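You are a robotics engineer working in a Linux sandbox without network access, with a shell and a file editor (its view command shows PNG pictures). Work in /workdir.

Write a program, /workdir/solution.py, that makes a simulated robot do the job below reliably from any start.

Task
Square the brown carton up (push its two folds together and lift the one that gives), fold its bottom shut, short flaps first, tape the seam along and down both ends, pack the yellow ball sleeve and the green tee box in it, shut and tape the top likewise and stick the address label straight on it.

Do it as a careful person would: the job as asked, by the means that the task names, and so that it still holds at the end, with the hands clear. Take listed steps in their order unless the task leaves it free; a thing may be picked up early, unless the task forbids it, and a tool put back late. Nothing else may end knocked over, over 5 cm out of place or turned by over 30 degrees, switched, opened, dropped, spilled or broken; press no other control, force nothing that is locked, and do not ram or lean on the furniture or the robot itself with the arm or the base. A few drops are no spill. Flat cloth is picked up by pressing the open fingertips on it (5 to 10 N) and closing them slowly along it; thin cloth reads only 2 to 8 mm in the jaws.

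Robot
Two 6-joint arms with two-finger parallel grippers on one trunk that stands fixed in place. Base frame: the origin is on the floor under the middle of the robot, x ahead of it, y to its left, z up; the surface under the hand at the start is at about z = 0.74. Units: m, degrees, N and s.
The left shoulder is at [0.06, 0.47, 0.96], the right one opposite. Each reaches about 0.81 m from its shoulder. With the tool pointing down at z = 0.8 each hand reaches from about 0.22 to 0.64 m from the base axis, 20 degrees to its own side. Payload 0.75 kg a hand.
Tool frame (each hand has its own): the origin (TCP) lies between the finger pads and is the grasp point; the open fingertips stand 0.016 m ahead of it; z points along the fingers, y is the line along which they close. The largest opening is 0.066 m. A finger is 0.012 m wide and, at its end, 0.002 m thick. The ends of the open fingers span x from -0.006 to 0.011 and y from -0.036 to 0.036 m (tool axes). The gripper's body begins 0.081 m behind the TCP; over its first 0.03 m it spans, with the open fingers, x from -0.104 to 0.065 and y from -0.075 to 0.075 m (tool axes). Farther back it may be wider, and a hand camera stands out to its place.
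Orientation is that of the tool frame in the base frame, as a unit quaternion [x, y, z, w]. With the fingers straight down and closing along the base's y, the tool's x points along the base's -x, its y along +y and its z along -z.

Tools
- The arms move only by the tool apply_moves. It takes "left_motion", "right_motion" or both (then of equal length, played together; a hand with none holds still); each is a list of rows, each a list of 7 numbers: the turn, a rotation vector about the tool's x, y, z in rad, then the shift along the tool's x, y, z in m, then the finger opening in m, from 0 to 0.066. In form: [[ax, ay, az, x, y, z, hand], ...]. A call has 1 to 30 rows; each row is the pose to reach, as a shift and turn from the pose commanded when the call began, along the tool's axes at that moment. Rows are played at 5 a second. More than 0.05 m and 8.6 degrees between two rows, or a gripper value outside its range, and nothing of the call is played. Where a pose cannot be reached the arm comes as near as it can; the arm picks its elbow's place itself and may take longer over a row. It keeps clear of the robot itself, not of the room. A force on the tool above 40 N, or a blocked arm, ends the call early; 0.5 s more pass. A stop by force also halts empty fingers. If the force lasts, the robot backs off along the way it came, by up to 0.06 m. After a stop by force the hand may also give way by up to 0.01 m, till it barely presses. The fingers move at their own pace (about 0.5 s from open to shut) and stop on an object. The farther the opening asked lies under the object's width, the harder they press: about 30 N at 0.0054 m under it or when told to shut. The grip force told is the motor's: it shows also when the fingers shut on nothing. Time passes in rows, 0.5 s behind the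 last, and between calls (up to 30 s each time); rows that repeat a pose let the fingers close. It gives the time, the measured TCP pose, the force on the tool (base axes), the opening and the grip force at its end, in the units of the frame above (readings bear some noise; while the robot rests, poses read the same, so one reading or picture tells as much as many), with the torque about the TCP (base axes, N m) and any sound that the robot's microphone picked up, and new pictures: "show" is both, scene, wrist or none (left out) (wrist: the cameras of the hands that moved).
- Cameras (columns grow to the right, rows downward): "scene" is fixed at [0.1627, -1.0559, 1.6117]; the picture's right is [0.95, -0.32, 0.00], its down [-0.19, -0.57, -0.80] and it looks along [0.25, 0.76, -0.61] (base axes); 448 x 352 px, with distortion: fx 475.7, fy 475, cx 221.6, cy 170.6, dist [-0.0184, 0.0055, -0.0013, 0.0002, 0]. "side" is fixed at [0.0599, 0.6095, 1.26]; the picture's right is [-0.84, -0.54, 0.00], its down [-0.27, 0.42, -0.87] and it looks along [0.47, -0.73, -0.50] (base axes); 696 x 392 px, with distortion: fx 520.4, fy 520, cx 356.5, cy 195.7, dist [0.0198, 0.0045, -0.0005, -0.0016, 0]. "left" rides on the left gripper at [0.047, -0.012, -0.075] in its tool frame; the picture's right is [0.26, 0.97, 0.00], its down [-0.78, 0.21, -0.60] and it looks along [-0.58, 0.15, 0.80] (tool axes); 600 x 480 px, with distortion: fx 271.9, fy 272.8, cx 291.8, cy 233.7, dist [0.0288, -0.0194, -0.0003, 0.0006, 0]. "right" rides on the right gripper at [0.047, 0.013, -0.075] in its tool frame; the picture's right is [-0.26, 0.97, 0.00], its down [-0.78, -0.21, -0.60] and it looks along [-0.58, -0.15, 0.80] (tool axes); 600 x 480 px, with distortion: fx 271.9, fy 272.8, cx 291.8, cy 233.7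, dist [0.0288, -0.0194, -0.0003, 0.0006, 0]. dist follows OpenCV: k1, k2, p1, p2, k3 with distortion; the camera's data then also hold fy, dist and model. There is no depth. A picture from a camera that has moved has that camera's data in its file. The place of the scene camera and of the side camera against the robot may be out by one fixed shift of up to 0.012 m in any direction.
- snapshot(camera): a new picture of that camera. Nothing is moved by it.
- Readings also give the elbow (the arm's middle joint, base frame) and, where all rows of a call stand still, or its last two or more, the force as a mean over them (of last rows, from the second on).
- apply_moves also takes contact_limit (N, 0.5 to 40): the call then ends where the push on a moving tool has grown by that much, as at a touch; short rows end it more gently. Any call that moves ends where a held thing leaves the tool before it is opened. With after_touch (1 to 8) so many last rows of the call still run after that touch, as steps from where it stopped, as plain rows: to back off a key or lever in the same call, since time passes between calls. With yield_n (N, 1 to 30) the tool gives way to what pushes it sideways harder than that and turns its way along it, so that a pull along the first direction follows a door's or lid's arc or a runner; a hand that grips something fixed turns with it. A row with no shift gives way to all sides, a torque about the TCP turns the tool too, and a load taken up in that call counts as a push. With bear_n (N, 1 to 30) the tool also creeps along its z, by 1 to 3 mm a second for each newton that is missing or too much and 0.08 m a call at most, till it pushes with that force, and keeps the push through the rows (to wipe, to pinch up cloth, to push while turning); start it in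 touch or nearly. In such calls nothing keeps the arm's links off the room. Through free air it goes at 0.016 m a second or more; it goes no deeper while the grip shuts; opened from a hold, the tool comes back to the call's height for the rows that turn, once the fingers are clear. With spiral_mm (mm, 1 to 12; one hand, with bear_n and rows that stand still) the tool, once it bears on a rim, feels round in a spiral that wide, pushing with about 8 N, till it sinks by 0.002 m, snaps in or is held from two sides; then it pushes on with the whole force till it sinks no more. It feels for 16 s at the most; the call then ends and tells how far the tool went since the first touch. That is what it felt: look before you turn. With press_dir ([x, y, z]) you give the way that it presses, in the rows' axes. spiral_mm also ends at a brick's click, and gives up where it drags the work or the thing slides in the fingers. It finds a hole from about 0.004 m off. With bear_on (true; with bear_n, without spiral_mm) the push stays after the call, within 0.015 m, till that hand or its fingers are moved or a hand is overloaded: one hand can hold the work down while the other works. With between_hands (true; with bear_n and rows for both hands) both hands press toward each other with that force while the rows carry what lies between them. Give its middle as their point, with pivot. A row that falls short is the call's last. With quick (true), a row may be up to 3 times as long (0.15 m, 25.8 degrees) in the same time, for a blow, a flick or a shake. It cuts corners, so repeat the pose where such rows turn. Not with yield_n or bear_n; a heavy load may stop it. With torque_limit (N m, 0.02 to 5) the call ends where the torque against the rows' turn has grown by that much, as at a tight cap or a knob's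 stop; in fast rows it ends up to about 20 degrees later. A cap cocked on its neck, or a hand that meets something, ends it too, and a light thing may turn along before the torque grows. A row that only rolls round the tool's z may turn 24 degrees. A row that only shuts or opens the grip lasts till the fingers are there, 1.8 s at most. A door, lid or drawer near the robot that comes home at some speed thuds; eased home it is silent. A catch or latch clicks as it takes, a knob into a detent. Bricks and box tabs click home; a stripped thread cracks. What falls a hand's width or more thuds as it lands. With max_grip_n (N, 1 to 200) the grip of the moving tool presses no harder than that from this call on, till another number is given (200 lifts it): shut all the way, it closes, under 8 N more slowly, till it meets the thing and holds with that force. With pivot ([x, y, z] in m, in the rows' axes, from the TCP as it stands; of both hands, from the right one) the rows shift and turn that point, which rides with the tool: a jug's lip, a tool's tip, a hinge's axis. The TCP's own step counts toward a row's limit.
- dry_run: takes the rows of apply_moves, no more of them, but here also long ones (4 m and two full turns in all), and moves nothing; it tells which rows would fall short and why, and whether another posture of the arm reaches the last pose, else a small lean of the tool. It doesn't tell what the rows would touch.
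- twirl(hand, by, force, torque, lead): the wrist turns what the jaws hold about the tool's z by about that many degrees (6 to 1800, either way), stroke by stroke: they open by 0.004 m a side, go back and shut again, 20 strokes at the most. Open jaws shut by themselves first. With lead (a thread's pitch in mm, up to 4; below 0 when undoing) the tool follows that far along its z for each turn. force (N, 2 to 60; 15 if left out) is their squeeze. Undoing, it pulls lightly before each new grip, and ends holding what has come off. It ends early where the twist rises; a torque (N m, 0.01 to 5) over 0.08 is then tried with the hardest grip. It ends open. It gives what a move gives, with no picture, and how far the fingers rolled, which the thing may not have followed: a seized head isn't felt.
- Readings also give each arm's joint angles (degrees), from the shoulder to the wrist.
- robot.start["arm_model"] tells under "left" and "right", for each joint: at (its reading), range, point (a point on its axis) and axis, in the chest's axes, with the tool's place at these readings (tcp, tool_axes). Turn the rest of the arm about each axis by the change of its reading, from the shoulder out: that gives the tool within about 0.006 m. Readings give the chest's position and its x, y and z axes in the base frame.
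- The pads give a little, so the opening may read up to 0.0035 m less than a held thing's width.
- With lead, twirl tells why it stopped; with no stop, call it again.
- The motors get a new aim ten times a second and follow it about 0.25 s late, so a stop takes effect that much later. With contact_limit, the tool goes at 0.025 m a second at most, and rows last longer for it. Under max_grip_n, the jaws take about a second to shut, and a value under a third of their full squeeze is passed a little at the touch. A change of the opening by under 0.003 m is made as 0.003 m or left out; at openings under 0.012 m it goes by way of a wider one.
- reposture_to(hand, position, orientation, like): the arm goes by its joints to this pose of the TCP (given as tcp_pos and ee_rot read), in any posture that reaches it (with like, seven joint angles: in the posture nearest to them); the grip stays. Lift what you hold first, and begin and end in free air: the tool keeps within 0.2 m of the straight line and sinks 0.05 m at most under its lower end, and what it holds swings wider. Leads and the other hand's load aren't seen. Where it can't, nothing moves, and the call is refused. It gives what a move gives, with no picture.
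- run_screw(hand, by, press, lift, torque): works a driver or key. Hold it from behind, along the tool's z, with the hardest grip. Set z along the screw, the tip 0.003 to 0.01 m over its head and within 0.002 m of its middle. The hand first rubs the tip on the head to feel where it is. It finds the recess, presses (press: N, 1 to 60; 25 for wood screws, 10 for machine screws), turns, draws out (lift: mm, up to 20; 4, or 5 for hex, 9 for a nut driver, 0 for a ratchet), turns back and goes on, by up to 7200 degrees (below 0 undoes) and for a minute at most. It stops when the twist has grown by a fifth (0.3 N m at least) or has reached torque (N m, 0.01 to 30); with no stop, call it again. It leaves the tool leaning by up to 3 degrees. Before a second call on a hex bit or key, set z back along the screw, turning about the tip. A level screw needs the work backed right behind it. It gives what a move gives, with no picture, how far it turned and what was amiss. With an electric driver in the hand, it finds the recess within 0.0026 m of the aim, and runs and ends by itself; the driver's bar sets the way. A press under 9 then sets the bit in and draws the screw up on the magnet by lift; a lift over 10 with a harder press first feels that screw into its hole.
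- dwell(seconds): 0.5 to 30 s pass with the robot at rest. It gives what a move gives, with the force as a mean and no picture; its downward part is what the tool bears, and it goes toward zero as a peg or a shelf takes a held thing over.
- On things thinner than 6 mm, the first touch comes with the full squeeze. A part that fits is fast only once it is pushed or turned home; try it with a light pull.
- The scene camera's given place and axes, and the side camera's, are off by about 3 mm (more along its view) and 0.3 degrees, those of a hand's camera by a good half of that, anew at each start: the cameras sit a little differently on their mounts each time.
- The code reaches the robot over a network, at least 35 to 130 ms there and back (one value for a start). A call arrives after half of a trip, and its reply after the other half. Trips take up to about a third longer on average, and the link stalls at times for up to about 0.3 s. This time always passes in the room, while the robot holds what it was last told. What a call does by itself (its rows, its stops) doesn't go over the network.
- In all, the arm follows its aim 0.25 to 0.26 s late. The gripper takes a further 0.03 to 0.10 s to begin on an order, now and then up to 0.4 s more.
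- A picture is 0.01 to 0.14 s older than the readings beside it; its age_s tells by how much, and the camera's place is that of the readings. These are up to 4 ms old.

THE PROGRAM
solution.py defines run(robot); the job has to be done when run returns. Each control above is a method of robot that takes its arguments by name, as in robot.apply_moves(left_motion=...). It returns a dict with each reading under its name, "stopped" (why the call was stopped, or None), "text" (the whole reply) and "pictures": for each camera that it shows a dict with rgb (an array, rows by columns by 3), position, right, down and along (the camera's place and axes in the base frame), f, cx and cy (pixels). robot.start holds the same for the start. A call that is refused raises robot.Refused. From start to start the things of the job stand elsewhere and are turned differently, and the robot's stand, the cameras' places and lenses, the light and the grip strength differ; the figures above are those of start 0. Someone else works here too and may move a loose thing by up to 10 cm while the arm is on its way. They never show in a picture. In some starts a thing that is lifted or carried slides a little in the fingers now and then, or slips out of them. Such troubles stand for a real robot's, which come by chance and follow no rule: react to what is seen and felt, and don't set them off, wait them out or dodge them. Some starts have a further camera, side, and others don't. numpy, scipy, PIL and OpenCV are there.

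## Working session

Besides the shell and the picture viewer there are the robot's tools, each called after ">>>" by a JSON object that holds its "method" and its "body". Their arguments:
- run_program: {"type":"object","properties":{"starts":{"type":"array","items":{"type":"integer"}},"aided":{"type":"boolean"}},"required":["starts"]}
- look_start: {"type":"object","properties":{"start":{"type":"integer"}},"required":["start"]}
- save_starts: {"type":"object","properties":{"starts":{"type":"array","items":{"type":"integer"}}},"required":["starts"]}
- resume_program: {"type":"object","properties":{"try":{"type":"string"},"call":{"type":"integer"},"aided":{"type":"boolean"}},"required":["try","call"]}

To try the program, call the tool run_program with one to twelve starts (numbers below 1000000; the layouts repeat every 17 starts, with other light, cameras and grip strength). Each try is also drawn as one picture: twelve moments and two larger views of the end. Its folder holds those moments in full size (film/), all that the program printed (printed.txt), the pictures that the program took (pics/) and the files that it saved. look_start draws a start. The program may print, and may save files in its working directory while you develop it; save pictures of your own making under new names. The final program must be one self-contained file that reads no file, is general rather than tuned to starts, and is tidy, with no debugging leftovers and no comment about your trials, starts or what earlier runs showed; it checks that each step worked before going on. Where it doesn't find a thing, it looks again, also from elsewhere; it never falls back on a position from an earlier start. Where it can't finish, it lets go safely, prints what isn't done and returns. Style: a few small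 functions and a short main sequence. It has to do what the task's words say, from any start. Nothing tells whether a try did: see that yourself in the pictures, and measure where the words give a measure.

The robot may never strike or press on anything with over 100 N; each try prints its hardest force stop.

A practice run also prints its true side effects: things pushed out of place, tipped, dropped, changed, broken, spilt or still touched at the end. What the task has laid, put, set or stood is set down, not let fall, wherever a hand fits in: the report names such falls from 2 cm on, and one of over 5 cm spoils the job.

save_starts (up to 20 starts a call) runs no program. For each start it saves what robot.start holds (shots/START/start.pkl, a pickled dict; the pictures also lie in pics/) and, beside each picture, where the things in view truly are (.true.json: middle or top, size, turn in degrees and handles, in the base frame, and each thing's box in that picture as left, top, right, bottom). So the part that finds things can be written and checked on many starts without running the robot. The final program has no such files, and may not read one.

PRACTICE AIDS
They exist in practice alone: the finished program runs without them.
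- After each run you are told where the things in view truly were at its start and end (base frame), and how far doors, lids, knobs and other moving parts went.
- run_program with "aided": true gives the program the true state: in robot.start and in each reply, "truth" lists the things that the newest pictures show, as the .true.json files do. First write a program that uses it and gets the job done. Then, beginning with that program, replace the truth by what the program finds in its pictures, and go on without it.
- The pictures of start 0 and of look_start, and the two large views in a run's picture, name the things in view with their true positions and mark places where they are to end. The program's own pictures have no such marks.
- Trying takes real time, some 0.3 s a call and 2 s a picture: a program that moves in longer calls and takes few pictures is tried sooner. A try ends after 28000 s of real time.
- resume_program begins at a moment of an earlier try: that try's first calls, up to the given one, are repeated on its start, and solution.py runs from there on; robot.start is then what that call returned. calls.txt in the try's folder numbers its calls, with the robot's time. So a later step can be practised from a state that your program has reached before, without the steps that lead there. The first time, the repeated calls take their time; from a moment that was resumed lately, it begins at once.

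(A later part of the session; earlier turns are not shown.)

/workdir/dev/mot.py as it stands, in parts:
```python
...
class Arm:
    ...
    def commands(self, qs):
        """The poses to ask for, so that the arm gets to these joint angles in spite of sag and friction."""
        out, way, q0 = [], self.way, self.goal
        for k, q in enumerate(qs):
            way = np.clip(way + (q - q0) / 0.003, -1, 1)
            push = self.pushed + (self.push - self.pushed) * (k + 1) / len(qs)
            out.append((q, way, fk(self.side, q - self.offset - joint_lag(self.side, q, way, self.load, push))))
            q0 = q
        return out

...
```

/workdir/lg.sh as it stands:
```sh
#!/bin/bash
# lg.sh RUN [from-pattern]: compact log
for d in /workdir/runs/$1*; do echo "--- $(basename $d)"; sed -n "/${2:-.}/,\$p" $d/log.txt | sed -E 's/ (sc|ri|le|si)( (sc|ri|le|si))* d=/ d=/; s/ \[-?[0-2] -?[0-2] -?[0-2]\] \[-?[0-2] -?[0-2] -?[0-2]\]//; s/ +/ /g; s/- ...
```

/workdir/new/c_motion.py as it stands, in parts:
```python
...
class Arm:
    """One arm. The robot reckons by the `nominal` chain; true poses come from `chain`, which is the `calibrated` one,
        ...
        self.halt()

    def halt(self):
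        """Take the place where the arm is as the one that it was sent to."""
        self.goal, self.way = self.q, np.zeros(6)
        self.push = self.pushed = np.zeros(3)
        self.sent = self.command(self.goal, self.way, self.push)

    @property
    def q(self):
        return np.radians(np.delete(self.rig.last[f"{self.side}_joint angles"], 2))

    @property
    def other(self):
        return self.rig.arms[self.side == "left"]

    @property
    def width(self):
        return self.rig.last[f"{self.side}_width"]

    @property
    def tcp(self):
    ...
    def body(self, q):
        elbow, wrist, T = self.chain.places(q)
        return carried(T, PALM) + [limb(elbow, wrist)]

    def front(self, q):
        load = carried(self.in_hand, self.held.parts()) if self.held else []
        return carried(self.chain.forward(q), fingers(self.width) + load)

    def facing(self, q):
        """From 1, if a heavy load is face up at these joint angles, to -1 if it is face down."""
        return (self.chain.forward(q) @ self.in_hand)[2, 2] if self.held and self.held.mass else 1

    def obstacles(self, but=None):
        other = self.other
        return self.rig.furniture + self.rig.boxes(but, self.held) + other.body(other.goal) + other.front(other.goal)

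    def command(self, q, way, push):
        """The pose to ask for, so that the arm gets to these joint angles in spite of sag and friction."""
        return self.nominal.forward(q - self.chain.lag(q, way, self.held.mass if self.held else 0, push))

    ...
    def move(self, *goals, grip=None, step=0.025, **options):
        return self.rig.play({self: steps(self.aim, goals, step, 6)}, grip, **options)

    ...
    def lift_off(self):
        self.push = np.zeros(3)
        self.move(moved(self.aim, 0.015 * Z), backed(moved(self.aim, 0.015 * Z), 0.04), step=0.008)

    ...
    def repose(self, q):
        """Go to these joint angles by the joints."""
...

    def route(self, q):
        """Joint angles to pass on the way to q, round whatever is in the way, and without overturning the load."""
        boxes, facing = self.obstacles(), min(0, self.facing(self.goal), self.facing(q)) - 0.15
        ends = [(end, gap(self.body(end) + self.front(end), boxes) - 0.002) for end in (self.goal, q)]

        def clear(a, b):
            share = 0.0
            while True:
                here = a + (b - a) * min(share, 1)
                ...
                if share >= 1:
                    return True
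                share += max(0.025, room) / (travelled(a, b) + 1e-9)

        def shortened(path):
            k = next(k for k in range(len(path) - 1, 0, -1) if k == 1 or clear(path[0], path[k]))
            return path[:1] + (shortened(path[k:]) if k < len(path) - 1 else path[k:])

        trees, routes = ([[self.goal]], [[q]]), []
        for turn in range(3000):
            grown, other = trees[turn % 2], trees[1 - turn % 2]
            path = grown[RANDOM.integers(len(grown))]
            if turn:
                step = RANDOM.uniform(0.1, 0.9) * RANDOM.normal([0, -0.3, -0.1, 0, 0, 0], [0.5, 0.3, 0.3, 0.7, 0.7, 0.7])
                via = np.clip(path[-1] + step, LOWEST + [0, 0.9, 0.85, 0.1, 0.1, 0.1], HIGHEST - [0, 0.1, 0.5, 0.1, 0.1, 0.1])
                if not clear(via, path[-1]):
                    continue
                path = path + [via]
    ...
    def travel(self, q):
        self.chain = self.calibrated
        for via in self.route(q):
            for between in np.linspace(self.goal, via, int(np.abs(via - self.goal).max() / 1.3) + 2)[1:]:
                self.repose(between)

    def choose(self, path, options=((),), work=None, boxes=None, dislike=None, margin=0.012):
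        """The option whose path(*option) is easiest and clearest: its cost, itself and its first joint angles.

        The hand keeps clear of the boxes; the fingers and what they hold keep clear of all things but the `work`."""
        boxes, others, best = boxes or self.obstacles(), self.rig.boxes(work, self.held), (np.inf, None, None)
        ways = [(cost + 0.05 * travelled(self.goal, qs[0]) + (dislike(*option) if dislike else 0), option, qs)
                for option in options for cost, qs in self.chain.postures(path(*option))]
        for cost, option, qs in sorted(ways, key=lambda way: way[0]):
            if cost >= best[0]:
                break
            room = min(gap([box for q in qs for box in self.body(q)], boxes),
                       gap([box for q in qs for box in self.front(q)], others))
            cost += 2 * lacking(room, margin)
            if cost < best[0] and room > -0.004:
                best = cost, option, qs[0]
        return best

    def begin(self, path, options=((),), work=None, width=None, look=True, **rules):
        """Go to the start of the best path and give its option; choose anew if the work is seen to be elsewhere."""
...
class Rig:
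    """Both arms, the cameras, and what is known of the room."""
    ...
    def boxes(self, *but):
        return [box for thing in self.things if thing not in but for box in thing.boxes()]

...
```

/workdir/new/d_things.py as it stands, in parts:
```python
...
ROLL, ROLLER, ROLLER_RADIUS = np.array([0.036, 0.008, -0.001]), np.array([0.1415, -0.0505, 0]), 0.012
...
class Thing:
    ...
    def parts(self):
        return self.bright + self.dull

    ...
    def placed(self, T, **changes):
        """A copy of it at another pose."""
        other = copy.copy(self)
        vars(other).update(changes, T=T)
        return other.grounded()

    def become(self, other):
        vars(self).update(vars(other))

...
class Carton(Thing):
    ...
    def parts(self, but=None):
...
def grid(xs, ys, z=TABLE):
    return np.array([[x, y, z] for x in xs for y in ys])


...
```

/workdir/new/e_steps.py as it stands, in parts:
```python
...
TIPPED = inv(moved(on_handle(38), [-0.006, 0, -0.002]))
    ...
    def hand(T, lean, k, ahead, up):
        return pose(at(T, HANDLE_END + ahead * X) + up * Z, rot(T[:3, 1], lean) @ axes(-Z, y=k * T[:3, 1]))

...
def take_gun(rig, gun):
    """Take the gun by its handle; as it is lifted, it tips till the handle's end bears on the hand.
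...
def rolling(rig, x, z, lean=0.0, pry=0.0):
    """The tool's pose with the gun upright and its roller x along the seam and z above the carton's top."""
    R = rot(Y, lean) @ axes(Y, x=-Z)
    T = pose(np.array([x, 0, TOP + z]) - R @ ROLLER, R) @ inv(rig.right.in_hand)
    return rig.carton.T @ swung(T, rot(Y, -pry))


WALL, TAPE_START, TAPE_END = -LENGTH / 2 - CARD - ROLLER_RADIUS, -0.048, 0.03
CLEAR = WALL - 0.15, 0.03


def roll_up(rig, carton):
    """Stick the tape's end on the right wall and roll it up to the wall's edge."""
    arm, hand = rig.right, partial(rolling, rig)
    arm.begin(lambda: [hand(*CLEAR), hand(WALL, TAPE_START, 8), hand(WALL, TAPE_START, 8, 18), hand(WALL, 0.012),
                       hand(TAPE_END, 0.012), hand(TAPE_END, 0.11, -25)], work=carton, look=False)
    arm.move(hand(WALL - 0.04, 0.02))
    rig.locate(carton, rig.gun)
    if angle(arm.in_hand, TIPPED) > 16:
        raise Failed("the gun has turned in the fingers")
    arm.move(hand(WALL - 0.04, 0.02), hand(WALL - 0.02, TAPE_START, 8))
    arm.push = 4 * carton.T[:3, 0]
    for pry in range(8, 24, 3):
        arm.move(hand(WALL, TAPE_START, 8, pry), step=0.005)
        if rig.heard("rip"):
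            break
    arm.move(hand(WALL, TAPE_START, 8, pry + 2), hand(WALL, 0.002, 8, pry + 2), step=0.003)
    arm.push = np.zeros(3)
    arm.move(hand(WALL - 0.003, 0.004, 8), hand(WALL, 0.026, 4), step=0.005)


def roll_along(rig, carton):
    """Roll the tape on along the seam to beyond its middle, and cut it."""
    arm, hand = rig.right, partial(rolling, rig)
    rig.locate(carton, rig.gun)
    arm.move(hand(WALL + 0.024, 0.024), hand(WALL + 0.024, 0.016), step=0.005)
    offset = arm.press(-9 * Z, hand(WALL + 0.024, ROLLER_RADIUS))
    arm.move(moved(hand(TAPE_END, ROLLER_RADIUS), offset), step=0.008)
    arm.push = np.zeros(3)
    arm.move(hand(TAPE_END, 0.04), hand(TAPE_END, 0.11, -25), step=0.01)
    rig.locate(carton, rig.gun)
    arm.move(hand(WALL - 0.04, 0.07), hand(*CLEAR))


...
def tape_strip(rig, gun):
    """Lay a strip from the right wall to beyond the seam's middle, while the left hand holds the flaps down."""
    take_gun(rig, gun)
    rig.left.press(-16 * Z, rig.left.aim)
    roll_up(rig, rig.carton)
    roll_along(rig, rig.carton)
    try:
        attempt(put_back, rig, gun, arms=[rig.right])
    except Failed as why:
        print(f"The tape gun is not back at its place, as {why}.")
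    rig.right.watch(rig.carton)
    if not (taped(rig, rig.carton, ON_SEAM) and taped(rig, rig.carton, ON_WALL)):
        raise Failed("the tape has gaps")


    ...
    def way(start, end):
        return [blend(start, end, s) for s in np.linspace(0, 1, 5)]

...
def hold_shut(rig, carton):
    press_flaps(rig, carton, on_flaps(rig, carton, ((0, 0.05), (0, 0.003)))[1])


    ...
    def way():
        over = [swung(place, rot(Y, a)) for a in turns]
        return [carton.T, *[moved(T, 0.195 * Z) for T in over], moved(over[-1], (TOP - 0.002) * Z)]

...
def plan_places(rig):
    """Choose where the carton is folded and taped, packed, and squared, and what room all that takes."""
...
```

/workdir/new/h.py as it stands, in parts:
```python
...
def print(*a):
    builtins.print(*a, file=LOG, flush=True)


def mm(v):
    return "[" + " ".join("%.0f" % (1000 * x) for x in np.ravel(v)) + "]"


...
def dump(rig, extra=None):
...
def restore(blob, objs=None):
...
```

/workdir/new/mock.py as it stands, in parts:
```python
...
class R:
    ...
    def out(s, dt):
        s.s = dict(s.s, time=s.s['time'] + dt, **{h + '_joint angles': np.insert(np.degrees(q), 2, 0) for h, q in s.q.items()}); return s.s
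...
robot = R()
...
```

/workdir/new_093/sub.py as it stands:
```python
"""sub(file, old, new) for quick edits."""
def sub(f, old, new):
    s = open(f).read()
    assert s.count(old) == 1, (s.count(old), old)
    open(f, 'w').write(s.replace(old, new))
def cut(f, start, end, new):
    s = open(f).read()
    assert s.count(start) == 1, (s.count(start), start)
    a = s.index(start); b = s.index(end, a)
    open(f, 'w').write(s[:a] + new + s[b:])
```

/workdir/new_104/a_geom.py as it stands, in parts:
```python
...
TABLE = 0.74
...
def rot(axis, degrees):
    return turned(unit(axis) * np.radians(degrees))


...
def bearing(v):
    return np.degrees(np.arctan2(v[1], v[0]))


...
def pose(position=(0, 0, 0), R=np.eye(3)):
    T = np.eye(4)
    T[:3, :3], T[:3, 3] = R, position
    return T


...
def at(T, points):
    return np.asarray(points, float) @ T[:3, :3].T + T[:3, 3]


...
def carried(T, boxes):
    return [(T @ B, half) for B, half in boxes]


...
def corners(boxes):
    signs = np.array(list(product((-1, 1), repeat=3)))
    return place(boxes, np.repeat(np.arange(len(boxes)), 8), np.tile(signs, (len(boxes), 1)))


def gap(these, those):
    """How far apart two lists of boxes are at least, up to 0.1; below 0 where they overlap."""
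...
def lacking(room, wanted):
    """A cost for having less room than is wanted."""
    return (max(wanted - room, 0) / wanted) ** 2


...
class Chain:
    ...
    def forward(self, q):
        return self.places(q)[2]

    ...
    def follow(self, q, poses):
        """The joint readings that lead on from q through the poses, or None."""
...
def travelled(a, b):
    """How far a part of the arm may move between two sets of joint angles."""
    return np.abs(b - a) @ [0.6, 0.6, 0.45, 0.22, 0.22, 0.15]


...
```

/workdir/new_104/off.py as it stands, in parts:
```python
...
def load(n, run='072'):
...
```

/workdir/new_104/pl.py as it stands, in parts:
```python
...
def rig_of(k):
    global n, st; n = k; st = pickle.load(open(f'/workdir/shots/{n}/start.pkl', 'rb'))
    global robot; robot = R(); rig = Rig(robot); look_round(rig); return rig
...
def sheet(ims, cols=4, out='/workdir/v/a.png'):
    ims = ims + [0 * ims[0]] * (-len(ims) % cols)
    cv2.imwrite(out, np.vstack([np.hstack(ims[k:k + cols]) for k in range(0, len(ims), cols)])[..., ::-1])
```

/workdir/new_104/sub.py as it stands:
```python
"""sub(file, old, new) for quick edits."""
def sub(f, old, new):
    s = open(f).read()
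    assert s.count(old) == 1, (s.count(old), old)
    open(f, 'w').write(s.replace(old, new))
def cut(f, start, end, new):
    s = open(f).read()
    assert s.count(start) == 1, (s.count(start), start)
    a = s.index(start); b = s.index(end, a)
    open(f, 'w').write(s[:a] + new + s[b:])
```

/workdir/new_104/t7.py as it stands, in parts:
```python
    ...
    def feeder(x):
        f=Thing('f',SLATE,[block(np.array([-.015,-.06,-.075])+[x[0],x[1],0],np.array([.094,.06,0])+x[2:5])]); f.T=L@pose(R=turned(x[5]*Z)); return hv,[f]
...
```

```bash
cd /workdir; W=200 ./lg.sh 106_start65 | head -40; ls runs/106_start65/pics | head -12; sed -n 612,632p runs/106_start65/calls.txt
```

```text
--- 106_start65
 #635 LOST job tape gun [0.0, 0.1, 0.0, 0.0, 0.0, 0.0, 0.1, 0.1] sc ri le si 
 #641 LOST job tape gun [0.0, 0.23, 0.1, 0.0, 0.31, 0.07, 0.1, 0.1] sc ri le si 
 #648 LOST job tape gun [0.0, 0.1, 0.1, 0.0, 0.4, 0.0, 0.19, 0.0] sc ri le si 
 #655 LOST job tape gun [0.03, 0.13, 0.2, 0.3, 0.52, 0.0, 0.26, 0.1] sc ri le si 
 #662 LOST job tape gun [0.0, 0.0, 0.0, 0.0, 0.0, 0.0, 0.0, 0.0] sc ri le si 
 #668 LOST job tape gun [0.0, 0.07, 0.17, 0.13, 0.1, 0.1, 0.1, 0.36] sc ri le si 
 #673 LOST job tape gun [0.0, 0.0, 0.0, 0.0, 0.0, 0.0, 0.0, 0.0] ri le si 
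 #679 LOST job tape gun [0.0, 0.13, 0.17, 0.27, 0.07, 0.13, 0.1, 0.07] sc ri si 
 #685 LOST job tape gun [0.0, 0.15, 0.0, 0.23, 0.39, 0.0, 0.2, 0.13] sc ri si 
 #691 LOST job tape gun [0.15, 0.0, 0.0, 0.0, 0.0, 0.0, 0.0, 0.0] ri le si 
 #696 LOST job tape gun [0.03, 0.0, 0.0, 0.0, 0.0, 0.0, 0.0, 0.0] ri le si 
 #704 LOST job tape gun [0.01, 0.25, 0.16, 0.36, 0.05, 0.16, 0.28, 0.25] sc ri si 
 #709 LOST job tape gun [0.02, 0.0, 0.0, 0.0, 0.0, 0.0, 0.0, 0.0] sc ri si 
FAILED #709 <run_path>.Failed: the tape gun is lost

677_side.json
677_side.png
681_scene.json
681_scene.png
682_right.json
682_right.png
683_left.json
683_left.png
684_side.json
684_side.png
687_scene.json
687_scene.png
612 768.5 s apply_moves
613 770.4 s apply_moves
614 772.8 s apply_moves
615 773.9 s apply_moves
616 777.2 s apply_moves
617 778.2 s apply_moves
618 780.0 s reposture_to
619 782.2 s reposture_to
620 783.2 s reposture_to
621 784.1 s apply_moves
622 785.7 s apply_moves
623 787.7 s reposture_to
624 788.8 s dwell
625 788.8 s snapshot
626 788.9 s snapshot
627 789.0 s snapshot
628 789.0 s snapshot
629 790.1 s dwell
630 790.9 s reposture_to
631 792.0 s dwell
632 792.0 s snapshot
```

View /workdir/runs/106_start65/film.png

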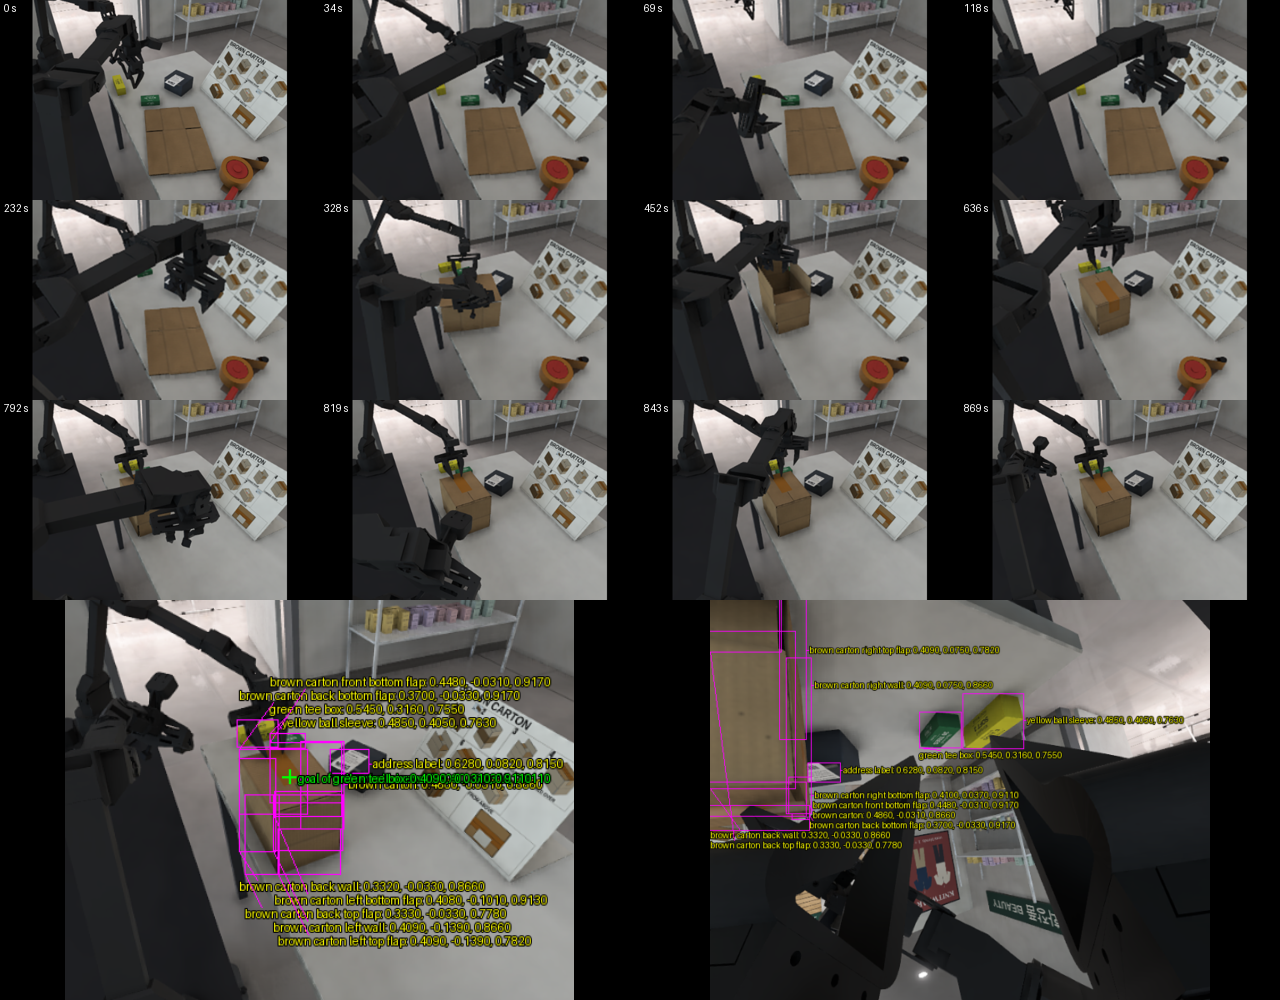

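```bash
cd /workdir/new; cat > t17.py <<'E'
exec(open('/workdir/new/pl.py').read())
import sys
S={}
for k in map(int, sys.argv[1:]):
    rig=rig_of(k); plan_places(rig); rig.things=[rig.carton,rig.feeder,rig.gun]
    rig.carton.become(rig.carton.placed(rig.bench,skew=90.0,upper=np.full(4,90.0),lower=np.zeros(4)))
    hold_shut(rig,rig.carton)
    open(f'/tmp/gun{k}.bin','wb').write(dump(rig))
    take_gun(rig,rig.gun); arm=rig.right; hand=partial(rolling,rig); q0=arm.goal
    arm.begin(lambda: [hand(*CLEAR), hand(WALL, TAPE_START, 8), hand(WALL, TAPE_START, 8, 18), hand(WALL, 0.012), hand(TAPE_END, 0.012), hand(TAPE_END, 0.11, -25)], work=rig.carton, look=False)
    q1=arm.goal; out=[]
    for q in np.linspace(q0,q1,6):
        G=arm.chain.forward(q)@arm.in_hand
        out.append('%.0f/%.0f'%(1000*(at(G,ROLL)[0]-rig.near_edge),1000*(corners(carried(G,rig.gun.parts()))[:,2].min()-TABLE)))
    print(k,'edge %.3f'%rig.near_edge,'bench',mm(rig.bench[:2,3]),'gun',mm(rig.gun_place[:2,3]),'%.0f'%bearing(rig.gun_place[:3,0]),np.degrees(q0).round().astype(int),np.degrees(q1).round().astype(int),*out,flush=True)
E
(OMP_NUM_THREADS=1 python3 t17.py 0 1 2 3 4 5 6 7 8 > /tmp/a.txt &  OMP_NUM_THREADS=1 python3 t17.py 9 10 11 12 13 14 15 16 > /tmp/b.txt; wait); cat /tmp/a.txt /tmp/b.txt
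```

```text
0 edge 0.304 bench [400 -60] gun [535 -490] -0 [ -6  10 114   3  38  -8] [  30  -27  113  -31   50 -140] 268/50 242/105 194/134 146/145 112/160 97/197
1 edge 0.250 bench [370 -50] gun [436 -580] 15 [-38   0 134  51  35 -92] [  37  -31  116  -35   55 -133] 225/107 202/116 157/109 124/106 115/131 121/197
2 edge 0.294 bench [410 -60] gun [486 -524] 5 [-19   0 134  43  19 -62] [  29  -25  112  -30   49 -141] 233/107 213/133 170/139 132/134 116/145 117/197
3 edge 0.302 bench [410 -40] gun [562 -552] 24 [-25  18 108  43  39 -79] [  33  -23  110  -33   51 -136] 295/107 250/123 193/122 147/123 120/144 109/197
4 edge 0.256 bench [410 -40] gun [570 -557] 3 [-17  15 109  16  32 -32] [  33  -23  110  -33   51 -136] 355/78 324/119 270/136 215/141 176/156 155/197
5 edge 0.200 bench [360 -140] gun [515 -586] -7 [-20  10 114   6  38 -17] [  11  -40  121  -11   48 -166] 354/50 334/118 286/154 230/165 186/171 161/197
6 edge 0.248 bench [360 -40] gun [465 -667] 38 [ -48   23  100   39   61 -107] [  41  -31  116  -38   58 -129] 245/107 221/99 180/95 146/106 125/138 113/197
7 edge 0.248 bench [410 -40] gun [487 -471] 25 [-17   3 130  49  30 -82] [  33  -23  110  -33   51 -136] 274/107 234/124 189/119 160/115 154/135 163/197
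8 edge 0.254 bench [410 -40] gun [482 -571] -8 [-18   7 116   2  46 -11] [  33  -23  110  -33   51 -136] 261/24 260/77 230/110 193/129 167/152 157/197
9 edge 0.252 bench [370 -50] gun [471 -507] 19 [-23   1 133  50  29 -82] [  37  -31  116  -35   55 -133] 256/107 217/126 163/121 125/116 113/135 119/197
10 edge 0.302 bench [410 -40] gun [629 -551] -5 [-11  23  96   5  35  -9] [  33  -23  110  -33   51 -136] 368/78 333/132 268/155 198/159 143/167 109/197
11 edge 0.244 bench [380 -40] gun [497 -496] 20 [-19   5 128  48  29 -79] [  37  -28  114  -36   55 -132] 290/107 246/127 189/122 148/117 134/137 137/197
12 edge 0.300 bench [410 -40] gun [524 -578] 10 [-27  10 120  44  29 -73] [  33  -23  110  -33   51 -136] 264/107 236/129 186/129 141/125 118/142 111/197
13 edge 0.306 bench [410 -40] gun [527 -628] 11 [-34  14 113  44  35 -77] [  33  -23  110  -33   51 -136] 261/107 239/125 190/124 144/123 117/142 105/197
14 edge 0.302 bench [410 -40] gun [550 -488] 23 [-16  13 116  43  31 -73] [  33  -23  110  -33   51 -136] 283/107 235/129 178/128 135/126 114/143 109/197
15 edge 0.356 bench [450 -40] gun [568 -632] 0 [-28  17 109  35  27 -56] [  28  -17  105  -30   48 -140] 254/107 240/133 194/142 146/138 112/151 95/197
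16 edge 0.254 bench [400 -40] gun [478 -675] -13 [-36   6 126  39  21 -57] [  34  -25  112  -34   52 -135] 267/107 280/133 242/139 193/133 161/145 147/197
```

```bash
cd /workdir/new; cat > ed.py <<'E'
from sub import *
sub('c_motion.py', '''        for via in self.route(q):
            for between in np.linspace(self.goal, via, int(np.abs(via - self.goal).max() / 1.3) + 2)[1:]:
                self.repose(between)
''', '''        for via in self.route(q):
            if self.held and self.held.mass and via[4] * self.goal[4] > 0:  # a heavy load goes gently, unless the wrist must flip
                self.move(*map(self.chain.forward, np.linspace(self.goal, via, int(travelled(self.goal, via) / 0.06) + 2)[1:]))
            else:
                for between in np.linspace(self.goal, via, int(np.abs(via - self.goal).max() / 1.3) + 2)[1:]:
                    self.repose(between)
''')
sub('e_steps.py', '''CLEAR = WALL - 0.15, 0.03

''', '''

def waiting(rig):
    """Where the gun is turned upright and back: low and well over the table, so that it stays on it should it slip."""
    T = rolling(rig, WALL - 0.17, 0)
    return pose([rig.near_edge + 0.22, T[1, 3], TABLE + 0.29], T[:3, :3])

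''')
sub('e_steps.py', '''    arm.begin(lambda: [hand(*CLEAR), hand(WALL, TAPE_START, 8), hand(WALL, TAPE_START, 8, 18), hand(WALL, 0.012),
''', '''    arm.begin(lambda: [waiting(rig), hand(WALL, TAPE_START, 8), hand(WALL, TAPE_START, 8, 18), hand(WALL, 0.012),
''')
sub('e_steps.py', '''    arm.move(hand(WALL - 0.04, 0.07), hand(*CLEAR))
''', '''    arm.move(hand(WALL - 0.07, 0.06), waiting(rig))
''')
E
python3 ed.py; cat > t18.py <<'E'
exec(open('/workdir/new/pl.py').read())
import sys
for k in map(int, sys.argv[1:]):
  for top in (0,1):
    n=k; st = pickle.load(open(f'/workdir/shots/{n}/start.pkl', 'rb')); robot=R()
    objs,_=restore(open(f'/tmp/gun{k}.bin','rb').read()); rig=objs['rig']; rig.robot=robot
    robot.s=dict(robot.s,**{a:b for a,b in rig.last.items()}); robot.q={a.side:a.q for a in rig.arms}
    if top:
        rig.carton.become(rig.carton.placed(rig.bench,lower=np.full(4,90.0))); rig.left.lift_off(); hold_shut(rig,rig.carton)
    arm=rig.right; log=[]; _play=Rig.play
    def play(rig,paths,*a,**kw):
        if arm in paths and arm.held:
            for q in arm.chain.follow(arm.goal,paths[arm]) or []:
                G=arm.chain.forward(q)@arm.in_hand; b=carried(G,rig.gun.parts())
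                log.append((sys._getframe(2).f_code.co_name,at(G,ROLL)[0]-rig.near_edge,corners(b)[:,2].min()-TABLE,G[2,2],abs(q[4]),gap(b+arm.body(q),rig.carton.boxes()+rig.feeder.boxes()+rig.furniture[1:]),q[2]))
        return _play(rig,paths,*a,**kw)
    Rig.play=play; _rep=Arm.repose; reps=[]
    def rep(a,q):
        if a.held: reps.append(1)
        return _rep(a,q)
    Arm.repose=rep
    try: tape_strip(rig,rig.gun)
    except Failed as e: print('FAILED',e)
    Rig.play=_play; Arm.repose=_rep
    t=np.array([l[1:] for l in log if l[0]=='travel'])
    print(k,top,'rows',len(t),'reposes',len(reps),'edge %.0f low %.0f..%.0f facing %.2f q5 %.0f gap %.0f q3 %.0f'%(1000*t[:,0].min(),1000*t[:,1].min(),1000*t[:,1].max(),t[:,2].min(),np.degrees(t[:,3].min()),1000*t[:,4].min(),np.degrees(t[:,5].max())),flush=True)
E
(OMP_NUM_THREADS=1 python3 t18.py 0 1 2 3 4 5 6 7 8 > /tmp/a.txt 2>&1 &  OMP_NUM_THREADS=1 python3 t18.py 9 10 11 12 13 14 15 16 > /tmp/b.txt 2>&1; wait); cat /tmp/a.txt /tmp/b.txt
```

```text
0 0 rows 64 reposes 0 edge 202 low 40..81 facing 0.00 q5 21 gap 90 q3 116
0 1 rows 64 reposes 0 edge 202 low 40..81 facing 0.00 q5 21 gap 90 q3 116
  detour with gun tape_strip/roll_up 2
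  detour with gun put_back/put_down 2
1 0 rows 103 reposes 0 edge 178 low 31..129 facing -0.10 q5 24 gap 100 q3 135
  detour with gun tape_strip/roll_up 2
  detour with gun put_back/put_down 2
1 1 rows 115 reposes 0 edge 38 low 40..140 facing -0.09 q5 24 gap 86 q3 135
2 0 rows 74 reposes 0 edge 181 low 45..110 facing 0.00 q5 18 gap 87 q3 136
2 1 rows 74 reposes 0 edge 181 low 45..110 facing 0.00 q5 18 gap 87 q3 136
3 0 rows 84 reposes 0 edge 201 low 33..105 facing 0.00 q5 24 gap 85 q3 114
3 1 rows 84 reposes 0 edge 201 low 33..105 facing 0.00 q5 24 gap 85 q3 114
4 0 rows 88 reposes 0 edge 215 low 53..89 facing 0.00 q5 25 gap 53 q3 123
4 1 rows 88 reposes 0 edge 215 low 53..89 facing 0.00 q5 25 gap 53 q3 123
FAILED the right hand has no room for its work
Traceback (most recent call last):
  File "/workdir/new/t18.py", line 26, in <module>
    print(k,top,'rows',len(t),'reposes',len(reps),'edge %.0f low %.0f..%.0f facing %.2f q5 %.0f gap %.0f q3 %.0f'%(1000*t[:,0].min(),1000*t[:,1].min(),1000*t[:,1].max(),t[:,2].min(),np.degrees(t[:,3].min()),1000*t[:,4].min(),np.degrees(t[:,5].max())),flush=True)
                                                                                                                        ~^^^^^
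IndexError: too many indices for array: array is 1-dimensional, but 2 were indexed
9 0 rows 80 reposes 0 edge 176 low 31..106 facing -0.00 q5 24 gap 100 q3 135
9 1 rows 80 reposes 0 edge 176 low 31..106 facing -0.00 q5 24 gap 100 q3 135
  detour with gun tape_strip/roll_up 2
  detour with gun put_back/put_down 2
10 0 rows 101 reposes 0 edge 216 low 66..324 facing -0.09 q5 7 gap 46 q3 114
  detour with gun tape_strip/roll_up 2
  detour with gun put_back/put_down 2
10 1 rows 107 reposes 0 edge 215 low 66..343 facing -0.01 q5 5 gap 54 q3 114
11 0 rows 80 reposes 0 edge 187 low 32..106 facing 0.00 q5 26 gap 84 q3 130
11 1 rows 80 reposes 0 edge 187 low 32..106 facing 0.00 q5 26 gap 84 q3 130
12 0 rows 80 reposes 0 edge 192 low 37..106 facing 0.00 q5 24 gap 100 q3 122
12 1 rows 80 reposes 0 edge 192 low 37..106 facing 0.00 q5 24 gap 100 q3 122
13 0 rows 84 reposes 0 edge 197 low 35..105 facing 0.00 q5 24 gap 100 q3 115
13 1 rows 84 reposes 0 edge 197 low 35..105 facing 0.00 q5 24 gap 100 q3 115
14 0 rows 72 reposes 0 edge 192 low 37..106 facing -0.00 q5 24 gap 100 q3 118
14 1 rows 72 reposes 0 edge 192 low 37..106 facing -0.00 q5 24 gap 100 q3 118
15 0 rows 78 reposes 0 edge 202 low 47..109 facing 0.00 q5 24 gap 57 q3 111
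15 1 rows 78 reposes 0 edge 202 low 47..109 facing 0.00 q5 24 gap 57 q3 111
16 0 rows 92 reposes 0 edge 206 low 44..109 facing 0.00 q5 19 gap 41 q3 128
16 1 rows 92 reposes 0 edge 206 low 44..109 facing 0.00 q5 19 gap 41 q3 128
```

```bash
cd /workdir/new; cat > ed.py <<'E'
from sub import *
sub('e_steps.py', '''[rig.near_edge + 0.22, T[1, 3], TABLE + 0.29]''', '''[max(0.5, rig.near_edge + 0.2), T[1, 3], TABLE + 0.305]''')
E
python3 ed.py; sed -i 's/for top in (0,1):/for top in (0,):/' t18.py; (OMP_NUM_THREADS=1 python3 t18.py 0 1 2 3 4 5 6 7 8 > /tmp/a.txt 2>&1 &  OMP_NUM_THREADS=1 python3 t18.py 9 10 11 12 13 14 15 16 > /tmp/b.txt 2>&1; wait); cat /tmp/a.txt /tmp/b.txt
```

```text
0 0 rows 68 reposes 0 edge 186 low 40..90 facing -0.00 q5 24 gap 92 q3 117
1 0 rows 90 reposes 0 edge 187 low 34..105 facing 0.00 q5 25 gap 100 q3 135
2 0 rows 78 reposes 0 edge 172 low 57..113 facing 0.00 q5 18 gap 88 q3 136
3 0 rows 88 reposes 0 edge 186 low 45..106 facing -0.00 q5 26 gap 86 q3 116
4 0 rows 80 reposes 0 edge 238 low 64..94 facing -0.00 q5 26 gap 50 q3 117
FAILED the right hand has no room for its work
Traceback (most recent call last):
  File "/workdir/new/t18.py", line 26, in <module>
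    print(k,top,'rows',len(t),'reposes',len(reps),'edge %.0f low %.0f..%.0f facing %.2f q5 %.0f gap %.0f q3 %.0f'%(1000*t[:,0].min(),1000*t[:,1].min(),1000*t[:,1].max(),t[:,2].min(),np.degrees(t[:,3].min()),1000*t[:,4].min(),np.degrees(t[:,5].max())),flush=True)
                                                                                                                        ~^^^^^
IndexError: too many indices for array: array is 1-dimensional, but 2 were indexed
9 0 rows 78 reposes 0 edge 197 low 43..106 facing 0.00 q5 25 gap 100 q3 135
  detour with gun tape_strip/roll_up 2
  detour with gun put_back/put_down 2
10 0 rows 97 reposes 0 edge 196 low 66..201 facing -0.09 q5 23 gap 30 q3 116
11 0 rows 78 reposes 0 edge 215 low 44..107 facing -0.00 q5 26 gap 84 q3 130
12 0 rows 82 reposes 0 edge 179 low 49..107 facing 0.00 q5 26 gap 100 q3 122
13 0 rows 88 reposes 0 edge 183 low 46..106 facing 0.00 q5 26 gap 100 q3 116
14 0 rows 76 reposes 0 edge 178 low 49..107 facing 0.00 q5 26 gap 96 q3 118
15 0 rows 80 reposes 0 edge 187 low 59..111 facing 0.00 q5 26 gap 64 q3 111
16 0 rows 92 reposes 0 edge 229 low 56..112 facing -0.00 q5 19 gap 38 q3 128
```

```bash
cd /workdir/new; cat > ed.py <<'E'
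from sub import *
sub('e_steps.py', '''TABLE + 0.305], T[:3, :3])''', '''TABLE + 0.305], rot(Z, -20) @ T[:3, :3])''')
E
python3 ed.py; (OMP_NUM_THREADS=1 python3 t18.py 0 1 2 3 4 6 7 8 5 > /tmp/a.txt 2>&1 &  OMP_NUM_THREADS=1 python3 t18.py 9 10 11 12 13 14 15 16 > /tmp/b.txt 2>&1; wait); cat /tmp/a.txt /tmp/b.txt; python3 - <<'E'
exec(open('/workdir/new/pl.py').read())
ims=[]
for k in (10,5,16,4):
    rig=restore(open(f'/tmp/gun{k}.bin','rb').read())[0]['rig']; rig.right.in_hand=TIPPED
    ims.append(top(rig,[(carried(waiting(rig)@TIPPED,rig.gun.parts()),(0,0,255))],str(k)))
sheet(ims,2)
E
```

```text
0 0 rows 68 reposes 0 edge 182 low 40..90 facing -0.00 q5 36 gap 94 q3 116
  detour with gun tape_strip/roll_up 2
  detour with gun put_back/put_down 2
1 0 rows 91 reposes 0 edge 186 low 33..177 facing -0.00 q5 11 gap 100 q3 135
2 0 rows 86 reposes 0 edge 151 low 31..107 facing -0.00 q5 18 gap 82 q3 136
  detour with gun tape_strip/roll_up 2
  detour with gun put_back/put_down 2
3 0 rows 107 reposes 0 edge 150 low 40..221 facing -0.00 q5 37 gap 83 q3 110
4 0 rows 80 reposes 0 edge 229 low 41..90 facing 0.00 q5 30 gap 44 q3 111
  detour with gun tape_strip/roll_up 2
  detour with gun put_back/put_down 2
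6 0 rows 101 reposes 0 edge 239 low 90..427 facing -0.10 q5 26 gap 62 q3 110
  detour with gun tape_strip/roll_up 2
  detour with gun put_back/put_down 2
7 0 rows 94 reposes 0 edge 188 low 35..295 facing -0.00 q5 25 gap 71 q3 131
8 0 rows 74 reposes 0 edge 224 low 27..90 facing -0.00 q5 46 gap 60 q3 116
5 0 rows 70 reposes 0 edge 282 low 40..90 facing 0.00 q5 34 gap 88 q3 117
  detour with gun tape_strip/roll_up 2
  detour with gun put_back/put_down 2
9 0 rows 90 reposes 0 edge 191 low 40..177 facing -0.00 q5 5 gap 99 q3 135
  detour with gun tape_strip/roll_up 2
  detour with gun put_back/put_down 2
10 0 rows 97 reposes 0 edge 111 low 66..245 facing -0.00 q5 25 gap 46 q3 110
  detour with gun tape_strip/roll_up 2
  detour with gun put_back/put_down 2
11 0 rows 87 reposes 0 edge 205 low 51..135 facing -0.05 q5 27 gap 82 q3 130
  detour with gun tape_strip/roll_up 2
  detour with gun put_back/put_down 2
12 0 rows 104 reposes 0 edge 180 low 31..236 facing -0.03 q5 15 gap 86 q3 122
  detour with gun tape_strip/roll_up 2
  detour with gun put_back/put_down 2
13 0 rows 87 reposes 0 edge 170 low 45..179 facing -0.06 q5 33 gap 100 q3 115
  detour with gun tape_strip/roll_up 2
  detour with gun put_back/put_down 2
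14 0 rows 90 reposes 0 edge 165 low 48..203 facing -0.00 q5 30 gap 48 q3 118
15 0 rows 88 reposes 0 edge 174 low 35..106 facing 0.00 q5 26 gap 55 q3 111
16 0 rows 102 reposes 0 edge 212 low 31..107 facing -0.00 q5 19 gap 32 q3 128
```

View /workdir/v/a.png

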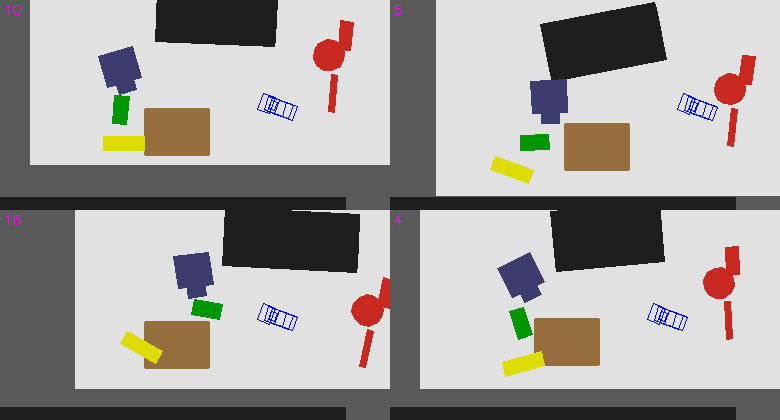

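```bash
cd /workdir/new; cat > ed.py <<'E'
from sub import *
cut('e_steps.py', 'def waiting(rig):', '    arm.move(hand(WALL - 0.04, 0.02))\n', '''def upend(rig, carton):
    """Turn the gun upright beside the carton, low and well over the table, so that it stays on it should it slip."""
    hand = partial(rolling, rig)
    R, y = hand(WALL, 0)[:3, :3], hand(WALL, 0)[1, 3]
    spots = [(pose(p, R),) for z in (0.305, 0.35) for p in grid(rig.near_edge + np.arange(0.1, 0.3, 0.05), (y - 0.12, y - 0.17), TABLE + z)]
    onward = [hand(WALL, TAPE_START, 8), hand(WALL, TAPE_START, 8, 18), hand(WALL, 0.012), hand(TAPE_END, 0.012), hand(TAPE_END, 0.11, -25)]
    return rig.right.begin(lambda T: [T, *onward], spots, carton, look=False, dislike=lambda T: 2 * (T[2, 3] - T[0, 3]) + T[1, 3])[0]


def roll_up(rig, carton):
    """Stick the tape's end on the right wall and roll it up to the wall's edge."""
    arm, hand = rig.right, partial(rolling, rig)
''')
sub('e_steps.py', '''    arm.move(hand(WALL - 0.07, 0.06), waiting(rig))
''', '''    arm.move(hand(WALL - 0.07, 0.06))
''')
sub('e_steps.py', '''    roll_up(rig, rig.carton)
    roll_along(rig, rig.carton)
''', '''    spot = upend(rig, rig.carton)
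    roll_up(rig, rig.carton)
    roll_along(rig, rig.carton)
    rig.right.move(spot)
''')
cut('c_motion.py', '    def route(self, q):', '        def shortened(path):', '''    def passage(self, q):
        """A test for stretches of the way to q: whether they pass all that is about, without overturning the load."""
        boxes, facing = self.obstacles(), min(0, self.facing(self.goal), self.facing(q)) - 0.15
        ends = [(end, gap(self.body(end) + self.front(end), boxes) - 0.002) for end in (self.goal, q)]

        def clear(a, b):
            share = 0.0
            while True:
                here = a + (b - a) * min(share, 1)
                room = gap(self.body(here) + self.front(here), boxes)
                if room < min(0.03, *[least + 0.07 * travelled(here, end) for end, least in ends]) or self.facing(here) < facing:
                    return False
                if share >= 1:
                    return True
                share += max(0.025, room) / (travelled(a, b) + 1e-9)

        return clear

    def route(self, q):
        """Joint angles to pass on the way to q, round whatever is in the way."""
''')
sub('c_motion.py', '''        trees, routes = ([[self.goal]], [[q]]), []
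''', '''        clear, trees, routes = self.passage(q), ([[self.goal]], [[q]]), []
''')
sub('c_motion.py', '''            cost += 2 * lacking(room, margin)
''', '''            cost += 2 * lacking(room, margin) + 0.5 * (self.load > 0 and not self.passage(qs[0])(self.goal, qs[0]))
''')
sub('c_motion.py', '''    @property
    def tcp(self):''', '''    @property
    def load(self):
        return self.held.mass if self.held else 0

    @property
    def tcp(self):''')
sub('c_motion.py', 'if self.held and self.held.mass else 1', 'if self.load else 1')
sub('c_motion.py', 'self.held.mass if self.held else 0, push', 'self.load, push')
sub('c_motion.py', 'if self.held and self.held.mass and via[4]', 'if self.load and via[4]')
E
python3 ed.py; sed -i 's/for top in (0,):/for top in (0,1):/' t18.py;  (OMP_NUM_THREADS=1 python3 t18.py 0 1 2 3 4 6 7 8 5 > /tmp/a.txt 2>&1 &  OMP_NUM_THREADS=1 python3 t18.py 9 10 11 12 13 14 15 16 > /tmp/b.txt 2>&1; wait); cat /tmp/a.txt /tmp/b.txt | awk '$2!=1'; grep -c . /tmp/a.txt /tmp/b.txt
```

```text
0 0 rows 64 reposes 0 edge 224 low 40..90 facing 0.00 q5 24 gap 84 q3 116
1 0 rows 90 reposes 0 edge 187 low 34..105 facing 0.00 q5 25 gap 100 q3 135
2 0 rows 74 reposes 0 edge 203 low 58..113 facing 0.00 q5 18 gap 74 q3 136
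3 0 rows 78 reposes 0 edge 223 low 44..105 facing 0.00 q5 26 gap 78 q3 109
4 0 rows 80 reposes 0 edge 243 low 64..94 facing 0.00 q5 26 gap 48 q3 116
6 0 rows 55 reposes 0 edge 220 low 48..135 facing 0.00 q5 34 gap 66 q3 110
7 0 rows 76 reposes 0 edge 202 low 42..106 facing 0.00 q5 26 gap 96 q3 131
8 0 rows 76 reposes 0 edge 231 low 29..90 facing -0.00 q5 26 gap 58 q3 116
5 0 rows 88 reposes 0 edge 244 low 40..91 facing 0.00 q5 23 gap 59 q3 128
9 0 rows 78 reposes 0 edge 199 low 43..106 facing 0.00 q5 25 gap 100 q3 135
Traceback (most recent call last):
  File "/workdir/new/t18.py", line 26, in <module>
    print(k,top,'rows',len(t),'reposes',len(reps),'edge %.0f low %.0f..%.0f facing %.2f q5 %.0f gap %.0f q3 %.0f'%(1000*t[:,0].min(),1000*t[:,1].min(),1000*t[:,1].max(),t[:,2].min(),np.degrees(t[:,3].min()),1000*t[:,4].min(),np.degrees(t[:,5].max())),flush=True)
                                                                                                                        ~^^^^^
IndexError: too many indices for array: array is 1-dimensional, but 2 were indexed
/tmp/a.txt:18
/tmp/b.txt:7
```

```bash
cd /workdir/new; cat /tmp/b.txt | head -4; sed -i 's/^    t=np.array/    if not [l for l in log if l[0]=="travel"]: print(k,top,"no travel",len(reps)); continue\n    t=np.array/' t18.py; (OMP_NUM_THREADS=1 python3 t18.py 10 11 12 > /tmp/a.txt 2>&1 &  OMP_NUM_THREADS=1 python3 t18.py 13 14 15 16 > /tmp/b.txt 2>&1; wait); cat /tmp/a.txt /tmp/b.txt; tail -5 /tmp/mock13/log.txt
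```

```text
9 0 rows 78 reposes 0 edge 199 low 43..106 facing 0.00 q5 25 gap 100 q3 135
9 1 rows 78 reposes 0 edge 199 low 43..106 facing 0.00 q5 25 gap 100 q3 135
Traceback (most recent call last):
  File "/workdir/new/t18.py", line 26, in <module>
10 0 no travel 4
10 1 no travel 4
11 0 rows 78 reposes 0 edge 211 low 44..107 facing -0.00 q5 27 gap 84 q3 130
11 1 rows 78 reposes 0 edge 211 low 44..107 facing -0.00 q5 27 gap 84 q3 130
12 0 rows 80 reposes 0 edge 215 low 49..107 facing -0.00 q5 26 gap 100 q3 122
12 1 rows 80 reposes 0 edge 215 low 49..107 facing -0.00 q5 26 gap 100 q3 122
13 0 rows 84 reposes 0 edge 220 low 46..106 facing 0.00 q5 26 gap 100 q3 115
13 1 rows 84 reposes 0 edge 220 low 46..106 facing 0.00 q5 26 gap 100 q3 115
14 0 rows 72 reposes 0 edge 215 low 49..107 facing -0.00 q5 26 gap 100 q3 118
14 1 rows 72 reposes 0 edge 215 low 49..107 facing -0.00 q5 26 gap 100 q3 118
15 0 rows 78 reposes 0 edge 225 low 59..112 facing 0.00 q5 26 gap 50 q3 111
15 1 rows 78 reposes 0 edge 225 low 59..112 facing 0.00 q5 26 gap 50 q3 111
16 0 rows 92 reposes 0 edge 232 low 56..112 facing -0.00 q5 19 gap 37 q3 128
16 1 rows 92 reposes 0 edge 232 low 56..112 facing -0.00 q5 19 gap 37 q3 128
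```

```bash
cd /workdir/new; cat > ed.py <<'E'
from sub import *
sub('c_motion.py', '''            cost += 2 * lacking(room, margin) + 0.5 * (self.load > 0 and not self.passage(qs[0])(self.goal, qs[0]))
''', '''            cost += 2 * lacking(room, margin)
            if self.load and cost < best[0] and (self.flips(qs[0]) or not self.passage(qs[0])(self.goal, qs[0])):
                cost += 0.6
''')
sub('c_motion.py', '''            if self.load and via[4] * self.goal[4] > 0:  # a heavy load goes gently, unless the wrist must flip
''', '''            if self.load and not self.flips(via):  # a heavy load goes gently, row by row
''')
sub('c_motion.py', '''    def passage(self, q):''', '''    def flips(self, q):
        """Whether the wrist has to bend the other way at these joint angles."""
        return q[4] * self.goal[4] < 0

    def passage(self, q):''')
sub('e_steps.py', 'for z in (0.305, 0.35) for p', 'for z in (0.305, 0.35, 0.41) for p')
E
python3 ed.py; (OMP_NUM_THREADS=1 python3 t18.py 10 6 > /tmp/a.txt 2>&1 &  OMP_NUM_THREADS=1 python3 t18.py 1 5 > /tmp/b.txt 2>&1; wait); cat /tmp/a.txt /tmp/b.txt; grep "^== " ../runs/104_start67/log.txt | tr '\n' ';'; grep -m1 "tape gun \[" ../runs/104_start{56,61,67}/log.txt
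```

```text
10 0 rows 86 reposes 0 edge 196 low 66..135 facing 0.00 q5 32 gap 30 q3 110
10 1 rows 86 reposes 0 edge 196 low 66..135 facing 0.00 q5 32 gap 30 q3 110
6 0 rows 55 reposes 0 edge 220 low 48..135 facing 0.00 q5 34 gap 66 q3 110
6 1 rows 55 reposes 0 edge 220 low 48..135 facing 0.00 q5 34 gap 66 q3 110
1 0 rows 90 reposes 0 edge 187 low 34..105 facing 0.00 q5 25 gap 100 q3 135
1 1 rows 90 reposes 0 edge 187 low 34..105 facing 0.00 q5 25 gap 100 q3 135
5 0 rows 88 reposes 0 edge 244 low 40..91 facing 0.00 q5 23 gap 59 q3 128
5 1 rows 88 reposes 0 edge 244 low 40..91 facing 0.00 q5 23 gap 59 q3 128
== 1 clear the bench #108 t=158 cpu=43;== 2 park ball sleeve #109 t=189 cpu=76;== 3 park tee box #128 t=214 cpu=80;== 4 square carton #169 t=264 cpu=84;== 5 stand_up carton #308 t=428 cpu=97;== 6 shut its bottom #326 t=456 cpu=99;== 7 shut_right carton #327 t=457 cpu=99;== 8 shut_left carton #378 t=530 cpu=102;== 9 shut_long carton #424 t=594 cpu=106;== 10 tape its bottom #459 t=635 cpu=110;== 11 tape_strip tape gun #460 t=636 cpu=110;== 12 turn carton #521 t=710 cpu=115;== 13 hold_shut carton #600 t=797 cpu=134;== 14 tape_strip tape gun #611 t=808 cpu=134;== 15 flip carton #670 t=880 cpu=139;== 16 pack it #727 t=950 cpu=144;== 17 hold carton #728 t=951 cpu=144;== 18 pack ball sleeve #742 t=968 cpu=145;== 19 pack tee box #778 t=1006 cpu=147;== 20 shut its top #810 t=1044 cpu=149;== 21 shut_right carton #811 t=1045 cpu=149;== 22 shut_left carton #848 t=1100 cpu=152;== 23 shut_long carton #895 t=1168 cpu=155;== 24 tape its top #924 t=1205 cpu=157;== 25 tape_strip tape gun #925 t=1206 cpu=157;== 26 turn carton #983 t=1278 cpu=163;== 27 hold_shut carton #1063 t=1364 cpu=181;== 28 tape_strip tape gun #1075 t=1377 cpu=182;== 29 stick the label on #1132 t=1444 cpu=186;== 30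 slide carton #1133 t=1446 cpu=186;== 31 peel label feeder #1152 t=1467 cpu=188;== 32 slide carton #1164 t=1485 cpu=188;== 33 lay carton #1187 t=1512 cpu=191;../runs/104_start56/log.txt:   tape gun [514 -579 769] -6 err [-5 5 0] 1 tilt 0
../runs/104_start61/log.txt:   tape gun [626 -550 769] -5 err [1 2 0] 0 tilt 0
../runs/104_start67/log.txt:   tape gun [478 -674 769] -13 err [4 -0 0] 0 tilt 0
```

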